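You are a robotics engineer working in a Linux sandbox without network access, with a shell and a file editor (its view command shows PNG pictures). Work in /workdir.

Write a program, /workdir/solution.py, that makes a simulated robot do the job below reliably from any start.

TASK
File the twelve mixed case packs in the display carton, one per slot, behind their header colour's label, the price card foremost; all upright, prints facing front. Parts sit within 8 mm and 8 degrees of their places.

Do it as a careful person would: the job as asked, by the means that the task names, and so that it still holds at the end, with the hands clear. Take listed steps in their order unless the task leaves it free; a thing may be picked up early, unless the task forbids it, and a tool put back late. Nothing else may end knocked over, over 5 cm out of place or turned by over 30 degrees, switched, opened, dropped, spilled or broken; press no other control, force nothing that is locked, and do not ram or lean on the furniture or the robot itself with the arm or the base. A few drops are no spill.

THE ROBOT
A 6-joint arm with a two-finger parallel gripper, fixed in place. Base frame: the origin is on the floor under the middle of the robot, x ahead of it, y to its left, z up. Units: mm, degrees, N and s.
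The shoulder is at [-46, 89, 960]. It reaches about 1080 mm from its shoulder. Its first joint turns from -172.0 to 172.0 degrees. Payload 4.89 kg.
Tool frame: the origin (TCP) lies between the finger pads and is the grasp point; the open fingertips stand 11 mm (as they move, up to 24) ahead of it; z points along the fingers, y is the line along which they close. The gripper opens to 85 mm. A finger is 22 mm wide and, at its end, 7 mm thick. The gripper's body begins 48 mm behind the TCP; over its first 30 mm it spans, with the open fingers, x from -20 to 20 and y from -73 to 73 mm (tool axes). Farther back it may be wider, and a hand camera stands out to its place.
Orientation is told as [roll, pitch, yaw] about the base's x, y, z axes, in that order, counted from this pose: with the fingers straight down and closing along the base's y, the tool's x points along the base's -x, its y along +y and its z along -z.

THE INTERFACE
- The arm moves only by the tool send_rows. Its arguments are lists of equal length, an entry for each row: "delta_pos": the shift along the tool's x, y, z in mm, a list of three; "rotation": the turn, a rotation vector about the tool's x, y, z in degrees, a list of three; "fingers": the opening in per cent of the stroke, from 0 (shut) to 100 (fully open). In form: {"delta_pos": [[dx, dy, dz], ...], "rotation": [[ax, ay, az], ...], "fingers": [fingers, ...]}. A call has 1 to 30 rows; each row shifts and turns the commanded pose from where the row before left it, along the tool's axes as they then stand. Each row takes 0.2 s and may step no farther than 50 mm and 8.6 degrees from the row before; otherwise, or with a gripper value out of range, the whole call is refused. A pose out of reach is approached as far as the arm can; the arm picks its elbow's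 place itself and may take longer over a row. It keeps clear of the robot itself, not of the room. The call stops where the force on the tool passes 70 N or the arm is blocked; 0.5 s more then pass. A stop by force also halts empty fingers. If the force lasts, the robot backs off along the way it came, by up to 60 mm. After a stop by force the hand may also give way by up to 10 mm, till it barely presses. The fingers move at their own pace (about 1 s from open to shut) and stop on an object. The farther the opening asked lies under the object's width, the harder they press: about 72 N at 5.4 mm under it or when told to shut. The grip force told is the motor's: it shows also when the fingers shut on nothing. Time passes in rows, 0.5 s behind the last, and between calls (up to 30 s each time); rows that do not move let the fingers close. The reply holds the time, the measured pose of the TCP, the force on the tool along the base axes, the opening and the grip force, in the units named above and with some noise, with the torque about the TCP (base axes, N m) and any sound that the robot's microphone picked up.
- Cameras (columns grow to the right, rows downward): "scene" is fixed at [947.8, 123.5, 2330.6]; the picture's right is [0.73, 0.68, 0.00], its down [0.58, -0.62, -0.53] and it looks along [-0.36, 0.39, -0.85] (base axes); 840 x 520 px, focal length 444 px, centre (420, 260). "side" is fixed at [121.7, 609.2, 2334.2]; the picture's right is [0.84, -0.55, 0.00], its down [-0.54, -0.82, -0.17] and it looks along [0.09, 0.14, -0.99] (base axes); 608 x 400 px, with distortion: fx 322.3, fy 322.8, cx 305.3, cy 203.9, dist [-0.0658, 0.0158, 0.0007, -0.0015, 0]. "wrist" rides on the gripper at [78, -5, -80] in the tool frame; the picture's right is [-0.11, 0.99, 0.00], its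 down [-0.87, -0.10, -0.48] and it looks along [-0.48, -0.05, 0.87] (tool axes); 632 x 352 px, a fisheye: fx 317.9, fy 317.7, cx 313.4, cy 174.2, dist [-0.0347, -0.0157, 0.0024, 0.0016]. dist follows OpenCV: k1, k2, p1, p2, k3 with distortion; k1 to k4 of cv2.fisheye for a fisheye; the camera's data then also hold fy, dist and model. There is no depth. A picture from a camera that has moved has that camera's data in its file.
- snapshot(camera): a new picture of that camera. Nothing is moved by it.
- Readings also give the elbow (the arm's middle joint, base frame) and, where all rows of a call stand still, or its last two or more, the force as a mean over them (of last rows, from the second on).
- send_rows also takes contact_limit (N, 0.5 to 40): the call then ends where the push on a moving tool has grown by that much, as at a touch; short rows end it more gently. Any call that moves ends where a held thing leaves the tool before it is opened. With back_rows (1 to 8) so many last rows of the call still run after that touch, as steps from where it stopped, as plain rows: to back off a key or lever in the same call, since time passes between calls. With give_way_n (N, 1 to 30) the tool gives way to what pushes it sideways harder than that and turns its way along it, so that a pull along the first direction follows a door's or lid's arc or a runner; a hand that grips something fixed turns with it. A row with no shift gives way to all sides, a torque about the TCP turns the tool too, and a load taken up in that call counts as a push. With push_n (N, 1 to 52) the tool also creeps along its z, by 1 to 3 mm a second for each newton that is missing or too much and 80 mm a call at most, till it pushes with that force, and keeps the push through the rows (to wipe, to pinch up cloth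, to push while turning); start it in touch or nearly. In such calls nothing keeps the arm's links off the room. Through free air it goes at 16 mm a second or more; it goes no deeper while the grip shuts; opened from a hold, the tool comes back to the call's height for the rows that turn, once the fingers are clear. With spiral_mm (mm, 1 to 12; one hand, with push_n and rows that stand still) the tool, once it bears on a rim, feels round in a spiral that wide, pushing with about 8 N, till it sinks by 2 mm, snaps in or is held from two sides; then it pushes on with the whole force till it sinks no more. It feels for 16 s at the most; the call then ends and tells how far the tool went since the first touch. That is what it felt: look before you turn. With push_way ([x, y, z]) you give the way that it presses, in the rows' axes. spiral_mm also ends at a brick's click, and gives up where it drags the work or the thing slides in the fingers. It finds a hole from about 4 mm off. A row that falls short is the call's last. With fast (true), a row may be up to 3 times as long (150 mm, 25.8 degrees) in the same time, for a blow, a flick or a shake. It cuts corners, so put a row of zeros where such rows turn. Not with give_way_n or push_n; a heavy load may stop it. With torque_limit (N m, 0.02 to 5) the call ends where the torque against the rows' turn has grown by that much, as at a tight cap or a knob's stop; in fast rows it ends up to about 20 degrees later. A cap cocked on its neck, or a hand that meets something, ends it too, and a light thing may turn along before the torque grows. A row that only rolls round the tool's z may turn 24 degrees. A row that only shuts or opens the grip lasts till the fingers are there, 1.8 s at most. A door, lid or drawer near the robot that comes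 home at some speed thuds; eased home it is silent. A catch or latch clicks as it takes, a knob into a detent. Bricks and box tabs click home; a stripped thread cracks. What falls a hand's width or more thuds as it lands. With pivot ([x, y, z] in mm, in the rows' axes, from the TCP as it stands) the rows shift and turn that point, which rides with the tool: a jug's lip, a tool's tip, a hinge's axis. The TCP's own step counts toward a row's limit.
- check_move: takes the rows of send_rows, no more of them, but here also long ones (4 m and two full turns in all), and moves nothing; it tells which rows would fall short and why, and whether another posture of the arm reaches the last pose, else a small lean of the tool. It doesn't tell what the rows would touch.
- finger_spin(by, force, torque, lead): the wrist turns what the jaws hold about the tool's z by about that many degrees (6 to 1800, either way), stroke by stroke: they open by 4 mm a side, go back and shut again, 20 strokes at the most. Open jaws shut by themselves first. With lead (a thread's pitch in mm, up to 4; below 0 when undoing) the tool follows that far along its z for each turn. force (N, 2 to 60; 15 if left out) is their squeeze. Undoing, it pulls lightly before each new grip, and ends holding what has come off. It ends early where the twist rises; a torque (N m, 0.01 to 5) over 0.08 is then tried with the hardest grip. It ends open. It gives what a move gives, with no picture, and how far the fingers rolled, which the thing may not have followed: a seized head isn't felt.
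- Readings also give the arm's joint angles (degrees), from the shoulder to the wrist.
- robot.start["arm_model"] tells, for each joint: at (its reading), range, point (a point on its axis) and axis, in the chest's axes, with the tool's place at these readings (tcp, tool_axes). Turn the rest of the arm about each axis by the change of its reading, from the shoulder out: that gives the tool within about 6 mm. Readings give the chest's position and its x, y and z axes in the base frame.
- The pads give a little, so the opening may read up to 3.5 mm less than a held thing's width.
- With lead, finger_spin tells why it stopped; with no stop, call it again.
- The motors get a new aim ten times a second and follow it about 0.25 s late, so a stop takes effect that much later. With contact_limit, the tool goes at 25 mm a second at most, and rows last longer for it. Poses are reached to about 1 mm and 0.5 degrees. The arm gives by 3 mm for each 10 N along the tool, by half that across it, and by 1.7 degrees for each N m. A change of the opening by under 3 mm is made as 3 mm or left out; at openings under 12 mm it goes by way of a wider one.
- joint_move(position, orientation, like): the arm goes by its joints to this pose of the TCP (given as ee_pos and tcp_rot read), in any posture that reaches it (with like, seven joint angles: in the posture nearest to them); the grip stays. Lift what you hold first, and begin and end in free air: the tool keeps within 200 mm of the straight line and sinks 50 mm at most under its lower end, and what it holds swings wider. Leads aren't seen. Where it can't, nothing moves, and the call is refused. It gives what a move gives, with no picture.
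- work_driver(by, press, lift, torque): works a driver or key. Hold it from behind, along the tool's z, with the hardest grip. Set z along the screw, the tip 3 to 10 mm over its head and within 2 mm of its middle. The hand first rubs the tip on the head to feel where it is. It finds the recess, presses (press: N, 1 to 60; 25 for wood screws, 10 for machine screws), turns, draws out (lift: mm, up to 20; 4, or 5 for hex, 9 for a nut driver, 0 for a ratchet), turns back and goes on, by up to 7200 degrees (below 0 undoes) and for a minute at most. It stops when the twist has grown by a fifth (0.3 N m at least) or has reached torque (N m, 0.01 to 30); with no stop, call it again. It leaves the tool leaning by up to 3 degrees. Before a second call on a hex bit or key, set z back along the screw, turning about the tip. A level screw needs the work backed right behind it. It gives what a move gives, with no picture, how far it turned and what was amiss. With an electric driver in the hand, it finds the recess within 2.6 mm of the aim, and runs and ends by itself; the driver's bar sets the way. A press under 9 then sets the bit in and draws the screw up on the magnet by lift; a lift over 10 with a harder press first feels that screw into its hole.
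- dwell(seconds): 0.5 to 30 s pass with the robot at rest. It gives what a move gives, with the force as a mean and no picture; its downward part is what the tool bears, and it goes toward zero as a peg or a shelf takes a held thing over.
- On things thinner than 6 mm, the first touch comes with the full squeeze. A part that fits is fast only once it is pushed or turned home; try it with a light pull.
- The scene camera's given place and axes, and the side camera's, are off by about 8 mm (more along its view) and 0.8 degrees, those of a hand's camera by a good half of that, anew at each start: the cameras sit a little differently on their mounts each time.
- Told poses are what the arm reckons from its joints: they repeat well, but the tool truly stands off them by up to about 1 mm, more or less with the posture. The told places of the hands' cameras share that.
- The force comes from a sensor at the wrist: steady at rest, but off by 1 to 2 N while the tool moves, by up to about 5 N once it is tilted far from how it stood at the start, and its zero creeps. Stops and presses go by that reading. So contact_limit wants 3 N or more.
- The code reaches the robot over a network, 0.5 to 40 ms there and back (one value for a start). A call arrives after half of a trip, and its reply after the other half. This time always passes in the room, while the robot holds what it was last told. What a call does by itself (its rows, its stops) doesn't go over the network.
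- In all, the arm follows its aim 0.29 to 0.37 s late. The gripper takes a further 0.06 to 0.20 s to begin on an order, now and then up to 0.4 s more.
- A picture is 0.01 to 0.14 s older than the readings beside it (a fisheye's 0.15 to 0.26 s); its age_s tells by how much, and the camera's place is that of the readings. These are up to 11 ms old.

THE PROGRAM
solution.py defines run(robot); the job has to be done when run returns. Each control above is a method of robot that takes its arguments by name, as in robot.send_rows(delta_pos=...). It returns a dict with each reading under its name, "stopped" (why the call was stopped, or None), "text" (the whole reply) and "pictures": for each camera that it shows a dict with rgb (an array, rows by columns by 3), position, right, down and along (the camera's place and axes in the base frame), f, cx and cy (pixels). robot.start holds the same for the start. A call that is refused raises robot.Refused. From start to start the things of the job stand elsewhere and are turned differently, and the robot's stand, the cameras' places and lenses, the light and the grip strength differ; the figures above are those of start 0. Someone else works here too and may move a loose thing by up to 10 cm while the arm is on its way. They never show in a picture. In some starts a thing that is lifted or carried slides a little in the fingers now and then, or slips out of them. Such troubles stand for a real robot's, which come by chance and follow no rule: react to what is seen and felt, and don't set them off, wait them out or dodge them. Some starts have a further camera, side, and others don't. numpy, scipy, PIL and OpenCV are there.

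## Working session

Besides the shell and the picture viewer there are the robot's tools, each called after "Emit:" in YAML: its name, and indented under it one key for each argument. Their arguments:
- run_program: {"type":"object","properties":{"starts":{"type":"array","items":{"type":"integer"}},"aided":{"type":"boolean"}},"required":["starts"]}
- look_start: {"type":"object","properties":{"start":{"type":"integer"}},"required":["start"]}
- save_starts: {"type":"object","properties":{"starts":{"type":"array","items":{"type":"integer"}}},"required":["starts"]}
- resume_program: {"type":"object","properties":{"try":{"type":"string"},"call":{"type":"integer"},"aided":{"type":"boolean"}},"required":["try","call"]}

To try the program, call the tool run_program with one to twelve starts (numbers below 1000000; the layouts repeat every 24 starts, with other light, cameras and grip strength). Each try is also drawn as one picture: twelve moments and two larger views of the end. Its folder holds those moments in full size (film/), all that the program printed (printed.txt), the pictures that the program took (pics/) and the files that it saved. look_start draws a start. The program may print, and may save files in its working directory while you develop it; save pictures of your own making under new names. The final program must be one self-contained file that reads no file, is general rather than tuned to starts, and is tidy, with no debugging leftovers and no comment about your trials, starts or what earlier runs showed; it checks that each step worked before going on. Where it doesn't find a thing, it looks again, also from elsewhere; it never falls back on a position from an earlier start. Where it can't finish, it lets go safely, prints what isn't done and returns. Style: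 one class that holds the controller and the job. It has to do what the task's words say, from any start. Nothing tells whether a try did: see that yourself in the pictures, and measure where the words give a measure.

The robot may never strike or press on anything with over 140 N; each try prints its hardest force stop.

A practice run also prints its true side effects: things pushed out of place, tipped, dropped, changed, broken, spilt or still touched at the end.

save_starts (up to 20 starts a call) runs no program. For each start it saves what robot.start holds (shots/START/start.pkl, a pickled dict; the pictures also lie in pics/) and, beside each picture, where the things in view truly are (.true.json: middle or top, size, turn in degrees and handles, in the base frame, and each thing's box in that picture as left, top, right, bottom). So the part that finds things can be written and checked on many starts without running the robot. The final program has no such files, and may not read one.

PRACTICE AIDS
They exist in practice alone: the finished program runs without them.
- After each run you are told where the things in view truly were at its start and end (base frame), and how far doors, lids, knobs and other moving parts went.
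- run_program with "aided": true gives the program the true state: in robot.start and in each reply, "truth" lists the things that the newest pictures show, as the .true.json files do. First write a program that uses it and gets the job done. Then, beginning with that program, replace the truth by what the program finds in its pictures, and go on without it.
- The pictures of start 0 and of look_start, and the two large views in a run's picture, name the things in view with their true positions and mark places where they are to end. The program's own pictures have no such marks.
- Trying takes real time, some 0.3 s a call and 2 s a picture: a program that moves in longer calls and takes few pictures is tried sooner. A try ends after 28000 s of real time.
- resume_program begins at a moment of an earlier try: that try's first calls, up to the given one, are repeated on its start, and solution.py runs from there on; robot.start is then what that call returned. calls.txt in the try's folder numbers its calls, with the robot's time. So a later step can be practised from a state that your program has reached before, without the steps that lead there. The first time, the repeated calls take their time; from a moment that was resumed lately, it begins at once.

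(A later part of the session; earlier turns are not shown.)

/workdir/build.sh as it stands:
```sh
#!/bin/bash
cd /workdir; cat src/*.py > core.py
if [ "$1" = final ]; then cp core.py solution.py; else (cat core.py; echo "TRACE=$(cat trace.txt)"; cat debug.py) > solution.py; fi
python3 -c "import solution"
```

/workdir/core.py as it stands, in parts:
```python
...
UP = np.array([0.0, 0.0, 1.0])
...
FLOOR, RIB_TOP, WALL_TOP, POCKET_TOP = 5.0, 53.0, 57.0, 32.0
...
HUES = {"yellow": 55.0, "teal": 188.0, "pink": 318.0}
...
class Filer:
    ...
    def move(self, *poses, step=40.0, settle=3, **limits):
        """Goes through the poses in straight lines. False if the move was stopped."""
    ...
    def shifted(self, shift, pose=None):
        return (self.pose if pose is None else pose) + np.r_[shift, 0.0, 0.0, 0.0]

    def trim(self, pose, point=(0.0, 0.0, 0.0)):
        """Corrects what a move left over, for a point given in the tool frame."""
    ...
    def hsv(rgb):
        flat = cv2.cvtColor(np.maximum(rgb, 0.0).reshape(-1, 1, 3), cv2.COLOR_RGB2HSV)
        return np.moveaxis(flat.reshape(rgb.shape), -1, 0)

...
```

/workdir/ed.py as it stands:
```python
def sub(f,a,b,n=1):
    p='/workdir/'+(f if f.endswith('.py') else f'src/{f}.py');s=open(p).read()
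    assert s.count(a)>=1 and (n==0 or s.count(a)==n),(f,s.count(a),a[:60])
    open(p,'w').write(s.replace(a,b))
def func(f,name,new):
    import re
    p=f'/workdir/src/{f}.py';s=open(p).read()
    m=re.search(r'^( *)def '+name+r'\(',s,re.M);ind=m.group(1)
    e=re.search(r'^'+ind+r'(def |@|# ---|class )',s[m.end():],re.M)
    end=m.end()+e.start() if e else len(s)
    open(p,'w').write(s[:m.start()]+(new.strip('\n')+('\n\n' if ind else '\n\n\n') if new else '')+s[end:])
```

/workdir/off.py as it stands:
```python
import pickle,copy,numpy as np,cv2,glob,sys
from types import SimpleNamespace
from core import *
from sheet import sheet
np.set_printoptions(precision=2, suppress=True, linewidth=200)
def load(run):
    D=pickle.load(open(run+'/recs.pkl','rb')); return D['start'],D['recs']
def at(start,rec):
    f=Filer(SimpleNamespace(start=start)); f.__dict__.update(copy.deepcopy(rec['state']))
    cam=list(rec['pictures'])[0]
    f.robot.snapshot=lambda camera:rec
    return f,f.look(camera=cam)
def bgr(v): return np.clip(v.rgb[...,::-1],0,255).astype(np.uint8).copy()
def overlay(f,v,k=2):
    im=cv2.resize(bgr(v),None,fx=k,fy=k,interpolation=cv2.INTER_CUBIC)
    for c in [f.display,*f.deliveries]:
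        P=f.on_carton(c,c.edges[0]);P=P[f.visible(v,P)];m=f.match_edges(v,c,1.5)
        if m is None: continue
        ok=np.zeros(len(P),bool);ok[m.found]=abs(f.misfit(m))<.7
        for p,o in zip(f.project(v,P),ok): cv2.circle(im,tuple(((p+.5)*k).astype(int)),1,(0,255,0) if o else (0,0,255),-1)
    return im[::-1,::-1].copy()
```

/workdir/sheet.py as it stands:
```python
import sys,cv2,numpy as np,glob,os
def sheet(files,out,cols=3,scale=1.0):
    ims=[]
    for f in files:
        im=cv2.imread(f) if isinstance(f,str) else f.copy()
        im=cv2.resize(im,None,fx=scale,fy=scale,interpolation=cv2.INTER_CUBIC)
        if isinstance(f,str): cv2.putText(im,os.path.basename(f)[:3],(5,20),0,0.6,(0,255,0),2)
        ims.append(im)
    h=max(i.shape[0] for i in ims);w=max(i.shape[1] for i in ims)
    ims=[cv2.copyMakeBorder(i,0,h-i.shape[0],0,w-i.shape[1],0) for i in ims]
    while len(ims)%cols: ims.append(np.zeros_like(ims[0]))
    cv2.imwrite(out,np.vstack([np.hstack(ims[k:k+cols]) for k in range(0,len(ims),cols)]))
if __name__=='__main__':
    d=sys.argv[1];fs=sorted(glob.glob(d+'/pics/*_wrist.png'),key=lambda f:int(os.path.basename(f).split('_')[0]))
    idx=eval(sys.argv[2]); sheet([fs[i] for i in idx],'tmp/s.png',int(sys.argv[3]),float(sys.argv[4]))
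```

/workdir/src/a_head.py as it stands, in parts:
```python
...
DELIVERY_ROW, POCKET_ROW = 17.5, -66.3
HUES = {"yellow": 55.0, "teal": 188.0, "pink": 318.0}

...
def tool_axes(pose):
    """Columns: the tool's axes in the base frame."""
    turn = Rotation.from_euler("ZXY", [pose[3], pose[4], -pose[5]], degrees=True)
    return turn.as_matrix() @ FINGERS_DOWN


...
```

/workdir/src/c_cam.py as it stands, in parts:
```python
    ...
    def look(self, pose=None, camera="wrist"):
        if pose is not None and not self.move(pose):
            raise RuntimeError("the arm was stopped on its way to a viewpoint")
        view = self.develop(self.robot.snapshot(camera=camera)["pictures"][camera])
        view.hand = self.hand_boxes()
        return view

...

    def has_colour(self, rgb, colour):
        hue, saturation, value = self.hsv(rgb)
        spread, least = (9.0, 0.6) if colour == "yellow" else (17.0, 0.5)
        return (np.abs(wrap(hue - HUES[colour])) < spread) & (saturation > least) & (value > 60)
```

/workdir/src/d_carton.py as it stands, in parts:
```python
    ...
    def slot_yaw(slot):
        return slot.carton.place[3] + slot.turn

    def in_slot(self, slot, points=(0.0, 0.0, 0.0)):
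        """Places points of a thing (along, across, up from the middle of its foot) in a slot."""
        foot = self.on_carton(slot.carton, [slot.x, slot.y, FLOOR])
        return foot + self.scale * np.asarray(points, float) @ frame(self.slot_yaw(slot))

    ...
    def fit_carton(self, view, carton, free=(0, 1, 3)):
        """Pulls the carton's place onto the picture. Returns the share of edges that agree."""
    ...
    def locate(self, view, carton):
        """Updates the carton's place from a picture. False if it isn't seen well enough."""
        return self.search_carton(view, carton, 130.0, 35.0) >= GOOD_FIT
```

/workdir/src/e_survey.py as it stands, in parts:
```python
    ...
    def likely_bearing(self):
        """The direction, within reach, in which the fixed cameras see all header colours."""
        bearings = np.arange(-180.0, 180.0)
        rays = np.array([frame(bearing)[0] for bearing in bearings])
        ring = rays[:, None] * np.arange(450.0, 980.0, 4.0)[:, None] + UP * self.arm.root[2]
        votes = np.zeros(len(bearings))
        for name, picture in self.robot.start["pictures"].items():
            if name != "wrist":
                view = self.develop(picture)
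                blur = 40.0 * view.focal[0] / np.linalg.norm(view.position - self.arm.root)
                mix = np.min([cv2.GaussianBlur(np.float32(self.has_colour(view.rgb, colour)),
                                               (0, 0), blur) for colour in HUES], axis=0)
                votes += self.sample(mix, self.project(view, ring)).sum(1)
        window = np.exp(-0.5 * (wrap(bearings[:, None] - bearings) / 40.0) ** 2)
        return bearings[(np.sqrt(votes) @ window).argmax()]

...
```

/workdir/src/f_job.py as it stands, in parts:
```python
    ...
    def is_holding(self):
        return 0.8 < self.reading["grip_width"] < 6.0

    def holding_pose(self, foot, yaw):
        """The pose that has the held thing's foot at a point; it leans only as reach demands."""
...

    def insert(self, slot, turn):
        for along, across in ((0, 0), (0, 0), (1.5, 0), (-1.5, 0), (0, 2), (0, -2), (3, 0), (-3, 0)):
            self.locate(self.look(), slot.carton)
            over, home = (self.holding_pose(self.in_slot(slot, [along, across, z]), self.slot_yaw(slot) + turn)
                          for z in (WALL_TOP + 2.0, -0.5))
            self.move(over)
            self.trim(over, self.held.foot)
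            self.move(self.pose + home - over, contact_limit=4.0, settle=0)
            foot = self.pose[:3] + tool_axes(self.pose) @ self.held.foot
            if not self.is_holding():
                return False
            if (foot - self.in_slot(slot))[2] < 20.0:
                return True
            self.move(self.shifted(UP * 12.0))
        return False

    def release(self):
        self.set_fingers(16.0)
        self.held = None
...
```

View /workdir/tmp/s.png

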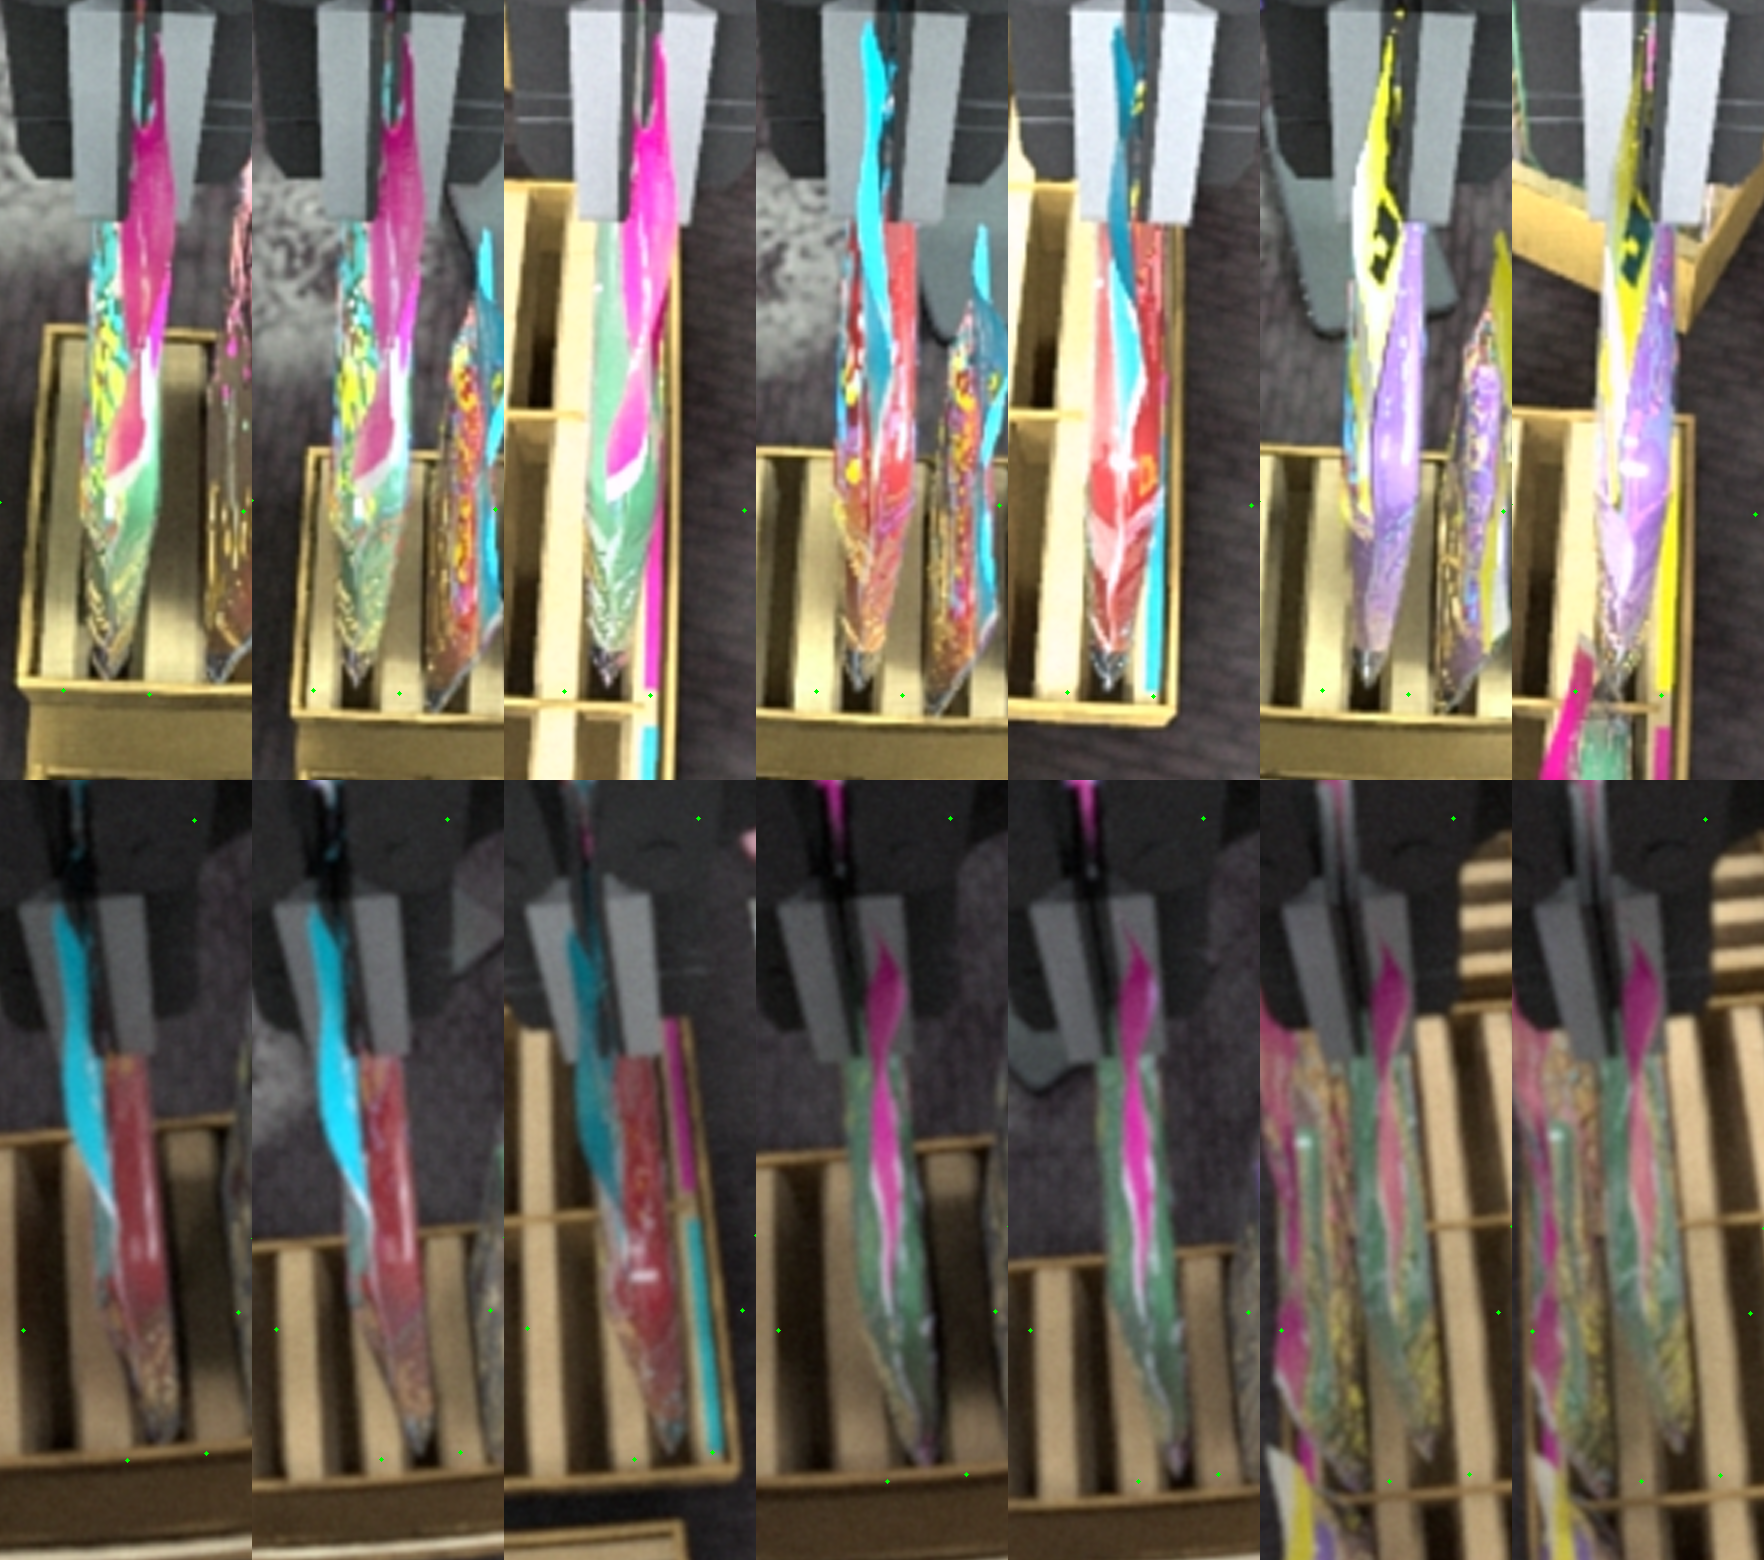

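```bash
cd /workdir && cat > p.py <<'E'
from ed import *
sub('a_head','HUES = {"yellow": 55.0, "teal": 188.0, "pink": 318.0}','HUES = {"yellow": (46.0, 66.0), "teal": (172.0, 204.0), "pink": (294.0, 336.0)}')
func('c_cam','has_colour','''
    def has_colour(self, rgb, colour):
        hue, saturation, value = self.hsv(rgb)
        low, high = HUES[colour]
        vivid = (saturation > (0.6 if colour == "yellow" else 0.5)) & (value > 50)
        return (hue > low) & (hue < high) & vivid
''')
func('f_job','insert','''
    def insert(self, slot, turn):
        for along in (0, 2.2, -2.2, 4.4, -4.4, 6.6, -6.6, 8.8, -8.8, 11, -11, 13.2, -13.2):
            self.locate(self.look(), slot.carton)
            over, inside, home = (self.holding_pose(self.in_slot(slot, [along, 0.0, z]), self.slot_yaw(slot) + turn)
                          for z in (WALL_TOP + 4.0, 40.0, 0.0))
            self.move(over)
            self.trim(over, self.held.foot)
            if self.move(self.pose + inside - over, step=0.8, contact_limit=3.0, settle=0):
                self.move(self.pose + home - inside, step=2.0, contact_limit=3.0, settle=0)
            foot = self.pose[:3] + tool_axes(self.pose) @ self.held.foot
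            if not self.is_holding():
                return False
            if (foot - self.in_slot(slot))[2] < 20.0:
                return True
            self.move(self.shifted(UP * 12.0))
        return False
''')
E
python3 p.py && ./build.sh
```

```text
(no output)
```

Emit:
run_program:
  starts: [0,1,2,4,5,6,7,8]
  aided: true

```text
start 0: the program ran to its end; ended at 641 s after 333 calls; force stops 0; side effects: none; picture: runs/010_start0/film.png
truly, at the start (base frame, mm): yellow-topped case pack middle [175.0, 787.0, 874.0], turned 63.0 degrees; teal-topped case pack middle [205.0, 772.0, 874.0], turned 63.0 degrees; pink-topped case pack middle [236.0, 757.0, 874.0], turned 63.0 degrees; pink-topped case pack middle [266.0, 742.0, 874.0], turned 63.0 degrees; yellow-topped case pack middle [326.0, 711.0, 874.0], turned 63.0 degrees; teal-topped case pack middle [296.0, 727.0, 874.0], turned 63.0 degrees; pink-topped case pack middle [715.0, 286.0, 874.0], turned -125.0 degrees; yellow-topped case pack middle [771.0, 247.0, 874.0], turned -125.0 degrees; teal-topped case pack middle [660.0, 325.0, 874.0], turned -125.0 degrees; yellow-topped case pack middle [632.0, 344.0, 874.0], turned -125.0 degrees; teal-topped case pack middle [744.0, 266.0, 874.0], turned -125.0 degrees; pink-topped case pack middle [688.0, 305.0, 874.0], turned -125.0 degrees; price card middle [651.0, 229.0, 802.0], turned -35.0 degrees; display carton middle [468.0, 514.0, 780.0], turned -36.0 degrees; delivery carton middle [240.0, 735.0, 780.0], turned -27.0 degrees
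truly, at the end (base frame, mm): yellow-topped case pack middle [373.0, 569.0, 874.0], turned -36.0 degrees; teal-topped case pack middle [553.0, 447.0, 874.0], turned -36.0 degrees; pink-topped case pack middle [446.0, 480.0, 874.0], turned -36.0 degrees; pink-topped case pack middle [462.0, 506.0, 874.0], turned -36.0 degrees; yellow-topped case pack middle [393.0, 594.0, 874.0], turned -36.0 degrees; teal-topped case pack middle [572.0, 473.0, 874.0], turned -36.0 degrees; pink-topped case pack middle [484.0, 536.0, 874.0], turned -36.0 degrees; yellow-topped case pack middle [356.0, 542.0, 874.0], turned -36.0 degrees; teal-topped case pack middle [589.0, 496.0, 874.0], turned -35.0 degrees; yellow-topped case pack middle [415.0, 623.0, 874.0], turned -35.0 degrees; teal-topped case pack middle [532.0, 418.0, 874.0], turned -36.0 degrees; pink-topped case pack middle [502.0, 560.0, 874.0], turned -36.0 degrees; price card middle [430.0, 460.0, 802.0], turned -36.0 degrees; display carton middle [468.0, 514.0, 780.0], turned -36.0 degrees; delivery carton middle [240.0, 735.0, 780.0], turned -27.0 degrees
VERDICT OK 13 worst 3.4 [] []

start 1: the program ran to its end; ended at 72 s after 43 calls; force stops 0; side effects: none; picture: runs/010_start1/film.png
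truly, at the start (base frame, mm): yellow-topped case pack middle [273.0, 851.0, 863.0], turned 49.0 degrees; teal-topped case pack middle [247.0, 872.0, 863.0], turned 49.0 degrees; pink-topped case pack middle [222.0, 894.0, 863.0], turned 49.0 degrees; pink-topped case pack middle [762.0, 390.0, 863.0], turned -137.0 degrees; yellow-topped case pack middle [785.0, 366.0, 863.0], turned -137.0 degrees; teal-topped case pack middle [348.0, 786.0, 863.0], turned 49.0 degrees; pink-topped case pack middle [693.0, 463.0, 863.0], turned -137.0 degrees; yellow-topped case pack middle [715.0, 439.0, 863.0], turned -137.0 degrees; teal-topped case pack middle [297.0, 830.0, 863.0], turned 49.0 degrees; yellow-topped case pack middle [322.0, 808.0, 863.0], turned 49.0 degrees; teal-topped case pack middle [738.0, 415.0, 863.0], turned -137.0 degrees; pink-topped case pack middle [807.0, 343.0, 863.0], turned -137.0 degrees; price card middle [688.0, 349.0, 793.0], turned -47.0 degrees; display carton middle [494.0, 608.0, 772.0], turned -35.0 degrees
truly, at the end (base frame, mm): yellow-topped case pack middle [273.0, 851.0, 863.0], turned 49.0 degrees; teal-topped case pack middle [247.0, 872.0, 863.0], turned 49.0 degrees; pink-topped case pack middle [222.0, 894.0, 863.0], turned 49.0 degrees; pink-topped case pack middle [762.0, 390.0, 863.0], turned -137.0 degrees; yellow-topped case pack middle [785.0, 366.0, 863.0], turned -137.0 degrees; teal-topped case pack middle [348.0, 786.0, 863.0], turned 49.0 degrees; pink-topped case pack middle [693.0, 463.0, 863.0], turned -137.0 degrees; yellow-topped case pack middle [715.0, 439.0, 863.0], turned -137.0 degrees; teal-topped case pack middle [297.0, 830.0, 863.0], turned 49.0 degrees; yellow-topped case pack middle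 [322.0, 808.0, 863.0], turned 49.0 degrees; teal-topped case pack middle [738.0, 415.0, 863.0], turned -137.0 degrees; pink-topped case pack middle [807.0, 343.0, 863.0], turned -137.0 degrees; price card middle [688.0, 349.0, 793.0], turned -47.0 degrees; delivery carton middle [735.0, 393.0, 772.0], turned -47.0 degrees; sponge middle [983.0, 488.0, 760.0]; display carton middle [494.0, 608.0, 772.0], turned -35.0 degrees
", line 547, in fresh_view
    raise RuntimeError(f"the {carton.name} could not be measured")
RuntimeError: the delivery carton could not be measured
 ['locate#23', 'locate#25', 'locate#29', 'locate#33', 'locate#37']

start 2: the program ran to its end; ended at 74 s after 43 calls; force stops 0; side effects: none; picture: runs/010_start2/film.png
truly, at the start (base frame, mm): yellow-topped case pack middle [234.0, 757.0, 866.0], turned 55.0 degrees; teal-topped case pack middle [260.0, 739.0, 866.0], turned 55.0 degrees; pink-topped case pack middle [339.0, 683.0, 866.0], turned 55.0 degrees; pink-topped case pack middle [700.0, 318.0, 866.0], turned -138.0 degrees; yellow-topped case pack middle [786.0, 223.0, 866.0], turned -138.0 degrees; teal-topped case pack middle [313.0, 702.0, 866.0], turned 55.0 degrees; pink-topped case pack middle [721.0, 294.0, 866.0], turned -138.0 degrees; yellow-topped case pack middle [365.0, 665.0, 866.0], turned 55.0 degrees; teal-topped case pack middle [678.0, 341.0, 866.0], turned -138.0 degrees; yellow-topped case pack middle [765.0, 247.0, 866.0], turned -138.0 degrees; teal-topped case pack middle [286.0, 720.0, 866.0], turned 55.0 degrees; pink-topped case pack middle [743.0, 270.0, 866.0], turned -138.0 degrees; price card middle [672.0, 231.0, 797.0], turned -48.0 degrees; delivery carton middle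 [718.0, 273.0, 777.0], turned -48.0 degrees
truly, at the end (base frame, mm): yellow-topped case pack middle [234.0, 757.0, 866.0], turned 55.0 degrees; teal-topped case pack middle [260.0, 739.0, 866.0], turned 55.0 degrees; pink-topped case pack middle [339.0, 683.0, 866.0], turned 55.0 degrees; pink-topped case pack middle [700.0, 318.0, 866.0], turned -138.0 degrees; yellow-topped case pack middle [786.0, 223.0, 866.0], turned -138.0 degrees; teal-topped case pack middle [313.0, 702.0, 866.0], turned 55.0 degrees; pink-topped case pack middle [721.0, 294.0, 866.0], turned -138.0 degrees; yellow-topped case pack middle [365.0, 665.0, 866.0], turned 55.0 degrees; teal-topped case pack middle [678.0, 341.0, 866.0], turned -138.0 degrees; yellow-topped case pack middle [765.0, 247.0, 866.0], turned -138.0 degrees; teal-topped case pack middle [286.0, 720.0, 866.0], turned 55.0 degrees; pink-topped case pack middle [743.0, 270.0, 866.0], turned -138.0 degrees; price card middle [672.0, 231.0, 797.0], turned -48.0 degrees; delivery carton middle [718.0, 273.0, 777.0], turned -48.0 degrees; display carton middle [517.0, 491.0, 777.0], turned -48.0 degrees; sponge middle [993.0, 328.0, 766.0]
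", line 547, in fresh_view
    raise RuntimeError(f"the {carton.name} could not be measured")
RuntimeError: the delivery carton could not be measured
 ['locate#25', 'locate#29', 'locate#33', 'locate#37']

start 4: the program ran to its end; ended at 72 s after 43 calls; force stops 0; side effects: none; picture: runs/010_start4/film.png
truly, at the start (base frame, mm): yellow-topped case pack middle [496.0, 770.0, 868.0], turned 39.0 degrees; teal-topped case pack middle [514.0, 748.0, 868.0], turned 39.0 degrees; pink-topped case pack middle [539.0, 717.0, 868.0], turned 39.0 degrees; pink-topped case pack middle [556.0, 695.0, 868.0], turned 39.0 degrees; yellow-topped case pack middle [578.0, 669.0, 868.0], turned 39.0 degrees; teal-topped case pack middle [599.0, 642.0, 868.0], turned 39.0 degrees; pink-topped case pack middle [826.0, 286.0, 868.0], turned -140.0 degrees; yellow-topped case pack middle [852.0, 255.0, 868.0], turned -140.0 degrees; teal-topped case pack middle [870.0, 234.0, 868.0], turned -140.0 degrees; yellow-topped case pack middle [917.0, 178.0, 868.0], turned 40.0 degrees; teal-topped case pack middle [935.0, 156.0, 868.0], turned -140.0 degrees; pink-topped case pack middle [896.0, 203.0, 868.0], turned 40.0 degrees; price card middle [818.0, 165.0, 795.0], turned -50.0 degrees
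truly, at the end (base frame, mm): yellow-topped case pack middle [496.0, 770.0, 868.0], turned 39.0 degrees; teal-topped case pack middle [514.0, 748.0, 868.0], turned 39.0 degrees; pink-topped case pack middle [539.0, 717.0, 868.0], turned 39.0 degrees; pink-topped case pack middle [556.0, 695.0, 868.0], turned 39.0 degrees; yellow-topped case pack middle [578.0, 669.0, 868.0], turned 39.0 degrees; teal-topped case pack middle [599.0, 642.0, 868.0], turned 39.0 degrees; pink-topped case pack middle [826.0, 286.0, 868.0], turned -140.0 degrees; yellow-topped case pack middle [852.0, 255.0, 868.0], turned -140.0 degrees; teal-topped case pack middle [870.0, 234.0, 868.0], turned -140.0 degrees; yellow-topped case pack middle [917.0, 178.0, 868.0], turned 40.0 degrees; teal-topped case pack middle [935.0, 156.0, 868.0], turned -140.0 degrees; pink-topped case pack middle [896.0, 203.0, 868.0], turned 40.0 degrees; price card middle [818.0, 165.0, 795.0], turned -50.0 degrees; delivery carton middle [869.0, 207.0, 774.0], turned -50.0 degrees; display carton middle [697.0, 446.0, 774.0], turned -51.0 degrees; screen glass middle [1067.0, 390.0, 755.0], turned -103.0 degrees
", line 547, in fresh_view
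    raise RuntimeError(f"the {carton.name} could not be measured")
RuntimeError: the delivery carton could not be measured
 ['locate#25', 'locate#29', 'locate#33', 'locate#37']

start 5: the program ran to its end; ended at 73 s after 49 calls; force stops 0; side effects: none; picture: runs/010_start5/film.png
truly, at the start (base frame, mm): yellow-topped case pack middle [228.0, 764.0, 876.0], turned 45.0 degrees; teal-topped case pack middle [177.0, 815.0, 876.0], turned 45.0 degrees; pink-topped case pack middle [767.0, 306.0, 876.0], turned -133.0 degrees; pink-topped case pack middle [151.0, 842.0, 876.0], turned 45.0 degrees; yellow-topped case pack middle [202.0, 789.0, 876.0], turned 45.0 degrees; teal-topped case pack middle [684.0, 381.0, 876.0], turned -132.0 degrees; pink-topped case pack middle [281.0, 711.0, 876.0], turned 45.0 degrees; yellow-topped case pack middle [658.0, 404.0, 876.0], turned -132.0 degrees; teal-topped case pack middle [255.0, 737.0, 876.0], turned 45.0 degrees; yellow-topped case pack middle [739.0, 330.0, 876.0], turned -132.0 degrees; teal-topped case pack middle [712.0, 355.0, 876.0], turned -132.0 degrees; pink-topped case pack middle [631.0, 428.0, 876.0], turned -132.0 degrees; price card middle [641.0, 298.0, 798.0], turned -42.0 degrees
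truly, at the end (base frame, mm): yellow-topped case pack middle [228.0, 764.0, 876.0], turned 45.0 degrees; teal-topped case pack middle [177.0, 815.0, 876.0], turned 45.0 degrees; pink-topped case pack middle [767.0, 306.0, 876.0], turned -133.0 degrees; pink-topped case pack middle [151.0, 842.0, 876.0], turned 45.0 degrees; yellow-topped case pack middle [202.0, 789.0, 876.0], turned 45.0 degrees; teal-topped case pack middle [684.0, 381.0, 876.0], turned -132.0 degrees; pink-topped case pack middle [281.0, 711.0, 876.0], turned 45.0 degrees; yellow-topped case pack middle [658.0, 404.0, 876.0], turned -132.0 degrees; teal-topped case pack middle [255.0, 737.0, 876.0], turned 45.0 degrees; yellow-topped case pack middle [739.0, 330.0, 876.0], turned -132.0 degrees; teal-topped case pack middle [712.0, 355.0, 876.0], turned -132.0 degrees; pink-topped case pack middle [631.0, 428.0, 876.0], turned -132.0 degrees; price card middle [641.0, 298.0, 798.0], turned -42.0 degrees; delivery carton middle [688.0, 351.0, 775.0], turned -42.0 degrees; display carton middle [456.0, 563.0, 775.0], turned -42.0 degrees
", line 547, in fresh_view
    raise RuntimeError(f"the {carton.name} could not be measured")
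RuntimeError: the delivery carton could not be measured
 ['locate#25', 'locate#31', 'locate#35', 'locate#41']

start 6: the program ran to its end; ended at 74 s after 43 calls; force stops 0; side effects: none; picture: runs/010_start6/film.png
truly, at the start (base frame, mm): yellow-topped case pack middle [363.0, 781.0, 870.0], turned 45.0 degrees; teal-topped case pack middle [338.0, 805.0, 870.0], turned 45.0 degrees; pink-topped case pack middle [410.0, 734.0, 870.0], turned 45.0 degrees; pink-topped case pack middle [386.0, 758.0, 870.0], turned 45.0 degrees; yellow-topped case pack middle [822.0, 411.0, 870.0], turned -130.0 degrees; teal-topped case pack middle [315.0, 829.0, 870.0], turned 45.0 degrees; pink-topped case pack middle [872.0, 368.0, 870.0], turned -130.0 degrees; yellow-topped case pack middle [795.0, 434.0, 870.0], turned -130.0 degrees; teal-topped case pack middle [847.0, 390.0, 870.0], turned -130.0 degrees; yellow-topped case pack middle [290.0, 853.0, 870.0], turned 45.0 degrees; teal-topped case pack middle [769.0, 455.0, 870.0], turned -130.0 degrees; pink-topped case pack middle [898.0, 346.0, 870.0], turned -130.0 degrees; price card middle [777.0, 339.0, 798.0], turned -40.0 degrees
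truly, at the end (base frame, mm): yellow-topped case pack middle [363.0, 781.0, 870.0], turned 45.0 degrees; teal-topped case pack middle [338.0, 805.0, 870.0], turned 45.0 degrees; pink-topped case pack middle [410.0, 734.0, 870.0], turned 45.0 degrees; pink-topped case pack middle [386.0, 758.0, 870.0], turned 45.0 degrees; yellow-topped case pack middle [822.0, 411.0, 870.0], turned -130.0 degrees; teal-topped case pack middle [315.0, 829.0, 870.0], turned 45.0 degrees; pink-topped case pack middle [872.0, 368.0, 870.0], turned -130.0 degrees; yellow-topped case pack middle [795.0, 434.0, 870.0], turned -130.0 degrees; teal-topped case pack middle [847.0, 390.0, 870.0], turned -130.0 degrees; yellow-topped case pack middle [290.0, 853.0, 870.0], turned 45.0 degrees; teal-topped case pack middle [769.0, 455.0, 870.0], turned -130.0 degrees; pink-topped case pack middle [898.0, 346.0, 870.0], turned -130.0 degrees; price card middle [777.0, 339.0, 798.0], turned -40.0 degrees; delivery carton middle [820.0, 389.0, 776.0], turned -40.0 degrees; screen glass middle [949.0, 529.0, 758.0], turned -7.0 degrees; sponge middle [1035.0, 406.0, 764.0]
", line 547, in fresh_view
    raise RuntimeError(f"the {carton.name} could not be measured")
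RuntimeError: the delivery carton could not be measured
 ['locate#25', 'locate#29', 'locate#33', 'locate#37']

start 7: the program ran to its end; ended at 662 s after 336 calls; force stops 0; side effects: none; picture: runs/010_start7/film.png
truly, at the start (base frame, mm): yellow-topped case pack middle [822.0, 232.0, 890.0], turned -134.0 degrees; teal-topped case pack middle [412.0, 673.0, 890.0], turned 43.0 degrees; pink-topped case pack middle [769.0, 283.0, 890.0], turned -134.0 degrees; pink-topped case pack middle [742.0, 309.0, 890.0], turned -134.0 degrees; yellow-topped case pack middle [361.0, 726.0, 890.0], turned 43.0 degrees; teal-topped case pack middle [437.0, 646.0, 890.0], turned 43.0 degrees; pink-topped case pack middle [849.0, 207.0, 890.0], turned -134.0 degrees; yellow-topped case pack middle [387.0, 699.0, 890.0], turned 43.0 degrees; teal-topped case pack middle [311.0, 779.0, 890.0], turned 43.0 degrees; yellow-topped case pack middle [796.0, 258.0, 890.0], turned -134.0 degrees; teal-topped case pack middle [875.0, 181.0, 890.0], turned -134.0 degrees; pink-topped case pack middle [336.0, 753.0, 890.0], turned 43.0 degrees; price card middle [748.0, 177.0, 812.0], turned -44.0 degrees
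truly, at the end (base frame, mm): yellow-topped case pack middle [521.0, 569.0, 890.0], turned -46.0 degrees; teal-topped case pack middle [683.0, 398.0, 890.0], turned -46.0 degrees; pink-topped case pack middle [606.0, 488.0, 890.0], turned -46.0 degrees; pink-topped case pack middle [628.0, 509.0, 890.0], turned -46.0 degrees; yellow-topped case pack middle [469.0, 522.0, 890.0], turned -47.0 degrees; teal-topped case pack middle [713.0, 426.0, 890.0], turned -46.0 degrees; pink-topped case pack middle [556.0, 440.0, 890.0], turned -47.0 degrees; yellow-topped case pack middle [500.0, 549.0, 890.0], turned -46.0 degrees; teal-topped case pack middle [659.0, 375.0, 890.0], turned -46.0 degrees; yellow-topped case pack middle [551.0, 597.0, 890.0], turned -46.0 degrees; teal-topped case pack middle [632.0, 352.0, 890.0], turned -46.0 degrees; pink-topped case pack middle [576.0, 459.0, 890.0], turned -46.0 degrees; price card middle [532.0, 418.0, 812.0], turned -46.0 degrees; display carton middle [585.0, 468.0, 789.0], turned -46.0 degrees; delivery carton middle [798.0, 229.0, 789.0], turned -44.0 degrees
VERDICT OK 13 worst 3.8 [] []

start 8: the program ran to its end; ended at 529 s after 270 calls; force stops 0; side effects: none; picture: runs/010_start8/film.png
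truly, at the start (base frame, mm): yellow-topped case pack middle [263.0, 780.0, 879.0], turned 54.0 degrees; teal-topped case pack middle [317.0, 740.0, 879.0], turned 54.0 degrees; pink-topped case pack middle [816.0, 391.0, 879.0], turned -142.0 degrees; pink-topped case pack middle [879.0, 312.0, 879.0], turned -142.0 degrees; yellow-topped case pack middle [345.0, 720.0, 879.0], turned 54.0 degrees; teal-topped case pack middle [774.0, 444.0, 879.0], turned -142.0 degrees; pink-topped case pack middle [836.0, 366.0, 879.0], turned -142.0 degrees; yellow-topped case pack middle [371.0, 701.0, 879.0], turned 54.0 degrees; teal-topped case pack middle [235.0, 800.0, 879.0], turned 54.0 degrees; yellow-topped case pack middle [794.0, 419.0, 879.0], turned -142.0 degrees; teal-topped case pack middle [290.0, 760.0, 879.0], turned 54.0 degrees; pink-topped case pack middle [857.0, 339.0, 879.0], turned -142.0 degrees; price card middle [759.0, 330.0, 808.0], turned -52.0 degrees; display carton middle [545.0, 558.0, 786.0], turned -39.0 degrees; delivery carton middle [296.0, 734.0, 786.0], turned -36.0 degrees; packed phone case middle [726.0, 728.0, 764.0], turned -47.0 degrees
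truly, at the end (base frame, mm): yellow-topped case pack middle [439.0, 597.0, 879.0], turned -39.0 degrees; teal-topped case pack middle [646.0, 510.0, 880.0], turned -39.0 degrees; pink-topped case pack middle [581.0, 604.0, 880.0], turned -39.0 degrees; pink-topped case pack middle [879.0, 312.0, 879.0], turned -142.0 degrees; yellow-topped case pack middle [452.0, 618.0, 879.0], turned -39.0 degrees; teal-topped case pack middle [661.0, 532.0, 879.0], turned -39.0 degrees; pink-topped case pack middle [557.0, 574.0, 879.0], turned -39.0 degrees; yellow-topped case pack middle [479.0, 648.0, 879.0], turned -39.0 degrees; teal-topped case pack middle [235.0, 800.0, 879.0], turned 54.0 degrees; yellow-topped case pack middle [498.0, 672.0, 879.0], turned -39.0 degrees; teal-topped case pack middle [623.0, 482.0, 880.0], turned -39.0 degrees; pink-topped case pack middle [853.0, 345.0, 879.0], turned -142.0 degrees; price card middle [504.0, 508.0, 808.0], turned -39.0 degrees; delivery carton middle [810.0, 370.0, 786.0], turned -52.0 degrees; screen glass middle [972.0, 477.0, 768.0], turned -39.0 degrees; customer phone middle [972.0, 477.0, 763.0], turned -39.0 degrees
.py", line 804, in run
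    d.run(); v=verdict(d)
    ~~~~~^^
  File "solution.py", line 719, in run
    raise RuntimeError("pack")
RuntimeError: pack
 ['held#36', 'text#58', 'text#84', 'text#266', 'held#268', 'held#269', 'held#270']
```

```bash
cd /workdir; for s in 1 2 4 5 6; do echo == $s; grep "search del" runs/010_start$s/log.txt | cut -c1-120 | head -7; done; echo; grep -n "#58 \|#84 " runs/010_start8/log.txt | cut -c1-400; tail -32 runs/010_start8/log.txt | head -24| cut -c1-400
```

```text
== 1
   search del 0.86 moved [31.1 40.4  0.  -5.2] err [ 0.7  1.4 -0.3  0.5] 2nd 0.63
   search del 0.87 moved [-1.  -1.7  0.  -0.1] err [ 1.1 -0.5 -0.3  0.4] 2nd 0.78
   search del 0.61 moved [  0.6 -29.3   0.  -11.2] err [ 0.3 12.9 -0.3  0.4] 2nd 0.59
   search del 0.64 moved [-10.4  -9.8   0.   -0.1] err [ 0.4 -1.4 -0.3  0.3] 2nd 0.26
   search del 0.46 moved [0. 0. 0. 0.] err [ 0.4 -1.4 -0.3  0.3] 2nd 0.34
   search del 0.56 moved [1.3 1.3 0.  0.2] err [ 0.3  0.4 -0.3  0.5] 2nd 0.52
   search del 0.48 moved [0. 0. 0. 0.] err [ 0.3  0.4 -0.3  0.5] 2nd 0.36
== 2
   search del 0.82 moved [-28.1 -17.    0.   13.1] err [ 0.2  1.  -1.1 -0.2] 2nd 0.59
   search del 0.88 moved [-1.1 -1.5  0.  -0. ] err [ 0.2 -0.9 -1.1 -0.2] 2nd 0.84
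   search del 0.65 moved [3.5 2.1 0.  0.8] err [ 0.4 -0.  -1.1  0.5] 2nd 0.48
   search del 0.58 moved [-1.6 -1.2  0.   0.1] err [ 0.2 -2.1 -1.1  0.6] 2nd 0.4
   search del 0.47 moved [0. 0. 0. 0.] err [ 0.2 -2.1 -1.1  0.6] 2nd 0.31
   search del 0.64 moved [ 1.7  1.4  0.  -0.1] err [ 0.3  0.1 -1.1  0.5] 2nd 0.48
   search del 0.45 moved [0. 0. 0. 0.] err [ 0.3  0.1 -1.1  0.5] 2nd 0.32
== 4
   search del 0.85 moved [30.1  4.8  0.   0.1] err [-0.1 -0.6 -0.3 -0.4] 2nd 0.64
   search del 0.87 moved [-1.7 -0.8  0.  -0. ] err [-0.5 -2.4 -0.3 -0.4] 2nd 0.77
   search del 0.64 moved [-21.8   5.2   0.    1.6] err [-0.6  0.7 -0.3  0.1] 2nd 0.5
   search del 0.63 moved [-1.4 -1.4  0.  -0. ] err [-0.4 -1.3 -0.3  0. ] 2nd 0.32
   search del 0.43 moved [0. 0. 0. 0.] err [-0.4 -1.3 -0.3  0. ] 2nd 0.42
   search del 0.67 moved [1.2 1.1 0.  0. ] err [-0.5  0.3 -0.3  0.1] 2nd 0.47
   search del 0.45 moved [0. 0. 0. 0.] err [-0.5  0.3 -0.3  0.1] 2nd 0.44
== 5
   search del 0.35 moved [0. 0. 0. 0.] err [-10.   23.7  -0.8   2.8] 2nd 0.35
   search del 0.82 moved [ -8.  -23.7   0.   -3.1] err [-0.   0.8 -0.8 -0.2] 2nd 0.61
   search del 0.55 moved [-1.4 -1.4  0.   0. ] err [-0.1 -1.2 -0.8 -0.2] 2nd 0.4
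   search del 0.56 moved [-15.8  12.3   0.    0. ] err [ 1.2  0.9 -0.8 -0.1] 2nd 0.44
   search del 0.46 moved [0. 0. 0. 0.] err [ 1.2  0.9 -0.8 -0.1] 2nd 0.37
   search del 0.42 moved [0. 0. 0. 0.] err [ 1.2  0.9 -0.8 -0.1] 2nd 0.34
   search del 0.7 moved [-0.7  0.3  0.  -0.1] err [ 0.6  0.7 -0.8 -0.2] 2nd 0.48
== 6
   search del 0.84 moved [-17.3 -19.8   0.    2.8] err [ 0.   1.4 -0.6  0.3] 2nd 0.57
   search del 0.89 moved [-1.7 -1.5  0.   0. ] err [-0.1 -0.9 -0.6  0.3] 2nd 0.83
   search del 0.68 moved [40.5 51.6  0.   7.3] err [-0.2  1.4 -0.6 -0.1] 2nd 0.65
   search del 0.58 moved [-1.5 -1.9  0.   0. ] err [-0.1 -1.  -0.6 -0.1] 2nd 0.27
   search del 0.47 moved [0. 0. 0. 0.] err [-0.1 -1.  -0.6 -0.1] 2nd 0.26
   search del 0.7 moved [1.1 1.6 0.  0.1] err [-0.3  0.9 -0.6 -0.1] 2nd 0.46
   search del 0.45 moved [0. 0. 0. 0.] err [-0.3  0.9 -0.6 -0.1] 2nd 0.27

96:  #58 mv carry 109.2 [791.4, 421.4, 1079.3] [0.3, -0.2, 38.3] [0.2, 0.2, -0.5] 1.9 ['out of reach, approached as far as the arm can: row 6 (row 6: joint 3 at its end (1 is at the shoulder); short by 9.0 mm and 0.0 degrees)']
136:  #84 mv carry 159.0 [812.5, 393.6, 1078.9] [0.2, -1.2, 38.5] [0.4, 0.1, 0.0] 1.9 ['out of reach, approached as far as the arm can: row 6 (row 6: joint 3 at its end (1 is at the shoulder); short by 9.0 mm and 0.0 degrees)']
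   search del 0.89 moved [-0.6  0.5  0.   0. ] err [-0.2  0.6 -0.8  0.4] 2nd 0.59
  #261 mv grasp 519.3 [855.9, 340.7, 1039.1] [0.2, -5.0, 38.3] [0.1, 0.3, -0.4] 27.6 
  #262 mv grasp 520.8 [855.6, 341.6, 1026.1] [0.1, -5.2, 38.4] [0.3, -0.1, -0.3] 27.6 
  #263 mv grasp 523.4 [856.1, 341.9, 983.5] [0.1, -5.2, 38.4] [-0.6, -0.2, -0.2] 27.6 
  #264 mv set_fingers 525.3 [856.1, 342.0, 983.5] [-0.3, -5.1, 38.4] [-0.1, 0.5, 0.1] 1.9 
#265 pic 72 grasp
   held err [-0.  -0.2  0.5] tilt 0 yaw 180
   -> grasp [(51.0, 17.5, None)] True
  #266 mv carry 526.9 [856.2, 341.7, 1048.3] [-0.4, -5.1, 38.4] [-0.1, 0.5, -0.4] 0.0 ['stopped in row 6: the held thing left the tool; the commanded pose is now the measured one']
   -> carry [(51.0, 17.5, None), (0.0, -8.5, 'pink')] False
Traceback (most recent call last):
  File "solution.py", line 804, in run
    d.run(); v=verdict(d)
    ~~~~~^^
  File "solution.py", line 719, in run
    raise RuntimeError("pack")
RuntimeError: pack

  #267 mv  528.5 [856.0, 341.6, 1048.3] [-0.4, -5.1, 38.4] [-0.2, 0.6, 0.1] 0.0 
#268 pic 73 
   held err [  0.3   5.8 -65.3] tilt 3 yaw 180
#269 pic 74 
   held err [  0.3   5.8 -65.3] tilt 3 yaw 180
#270 pic 75 
```

```bash
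cd /workdir && grep -n "pic" runs/010_start1/log.txt | sed -n 8,14p; cat > t1.py <<'E'
from off import *
ims=[]
for run,i in [('010_start1',9),('010_start1',11),('010_start5',11),('010_start7',12)]:
    st,R=load('runs/'+run)
    f,v=at(st,R[i]); c=f.deliveries[1]
    T=[t for r in R for t in r['truth'] if t['name']=='delivery carton' and np.hypot(*(t['centre']-c.place[:3])[:2])<250][0]
    c.place[:2]=T['centre'][:2]; c.place[3]=T['yaw']; print(R[i]['tag'],f.fit_carton(v,c))
    ims.append(overlay(f,v,3)[200:900,500:1400])
sheet(ims,'tmp/s.png',2,1)
E
python3 t1.py
```

```text
29:#17 pic 7 survey>find_carton
32:#19 pic 8 survey>fresh_view
36:#21 pic 9 survey>find_carton
39:#23 pic 10 survey>fresh_view
43:#25 pic 11 inspect>fresh_view
46:#27 pic 12 inspect>fresh_view>find_carton
49:#29 pic 13 inspect>fresh_view
survey>find_carton 0.5859916751851031
inspect>fresh_view 0.47762432936357
survey>fresh_view 0.4606641584334808
grasp>fresh_view 0.7385955240980441
```

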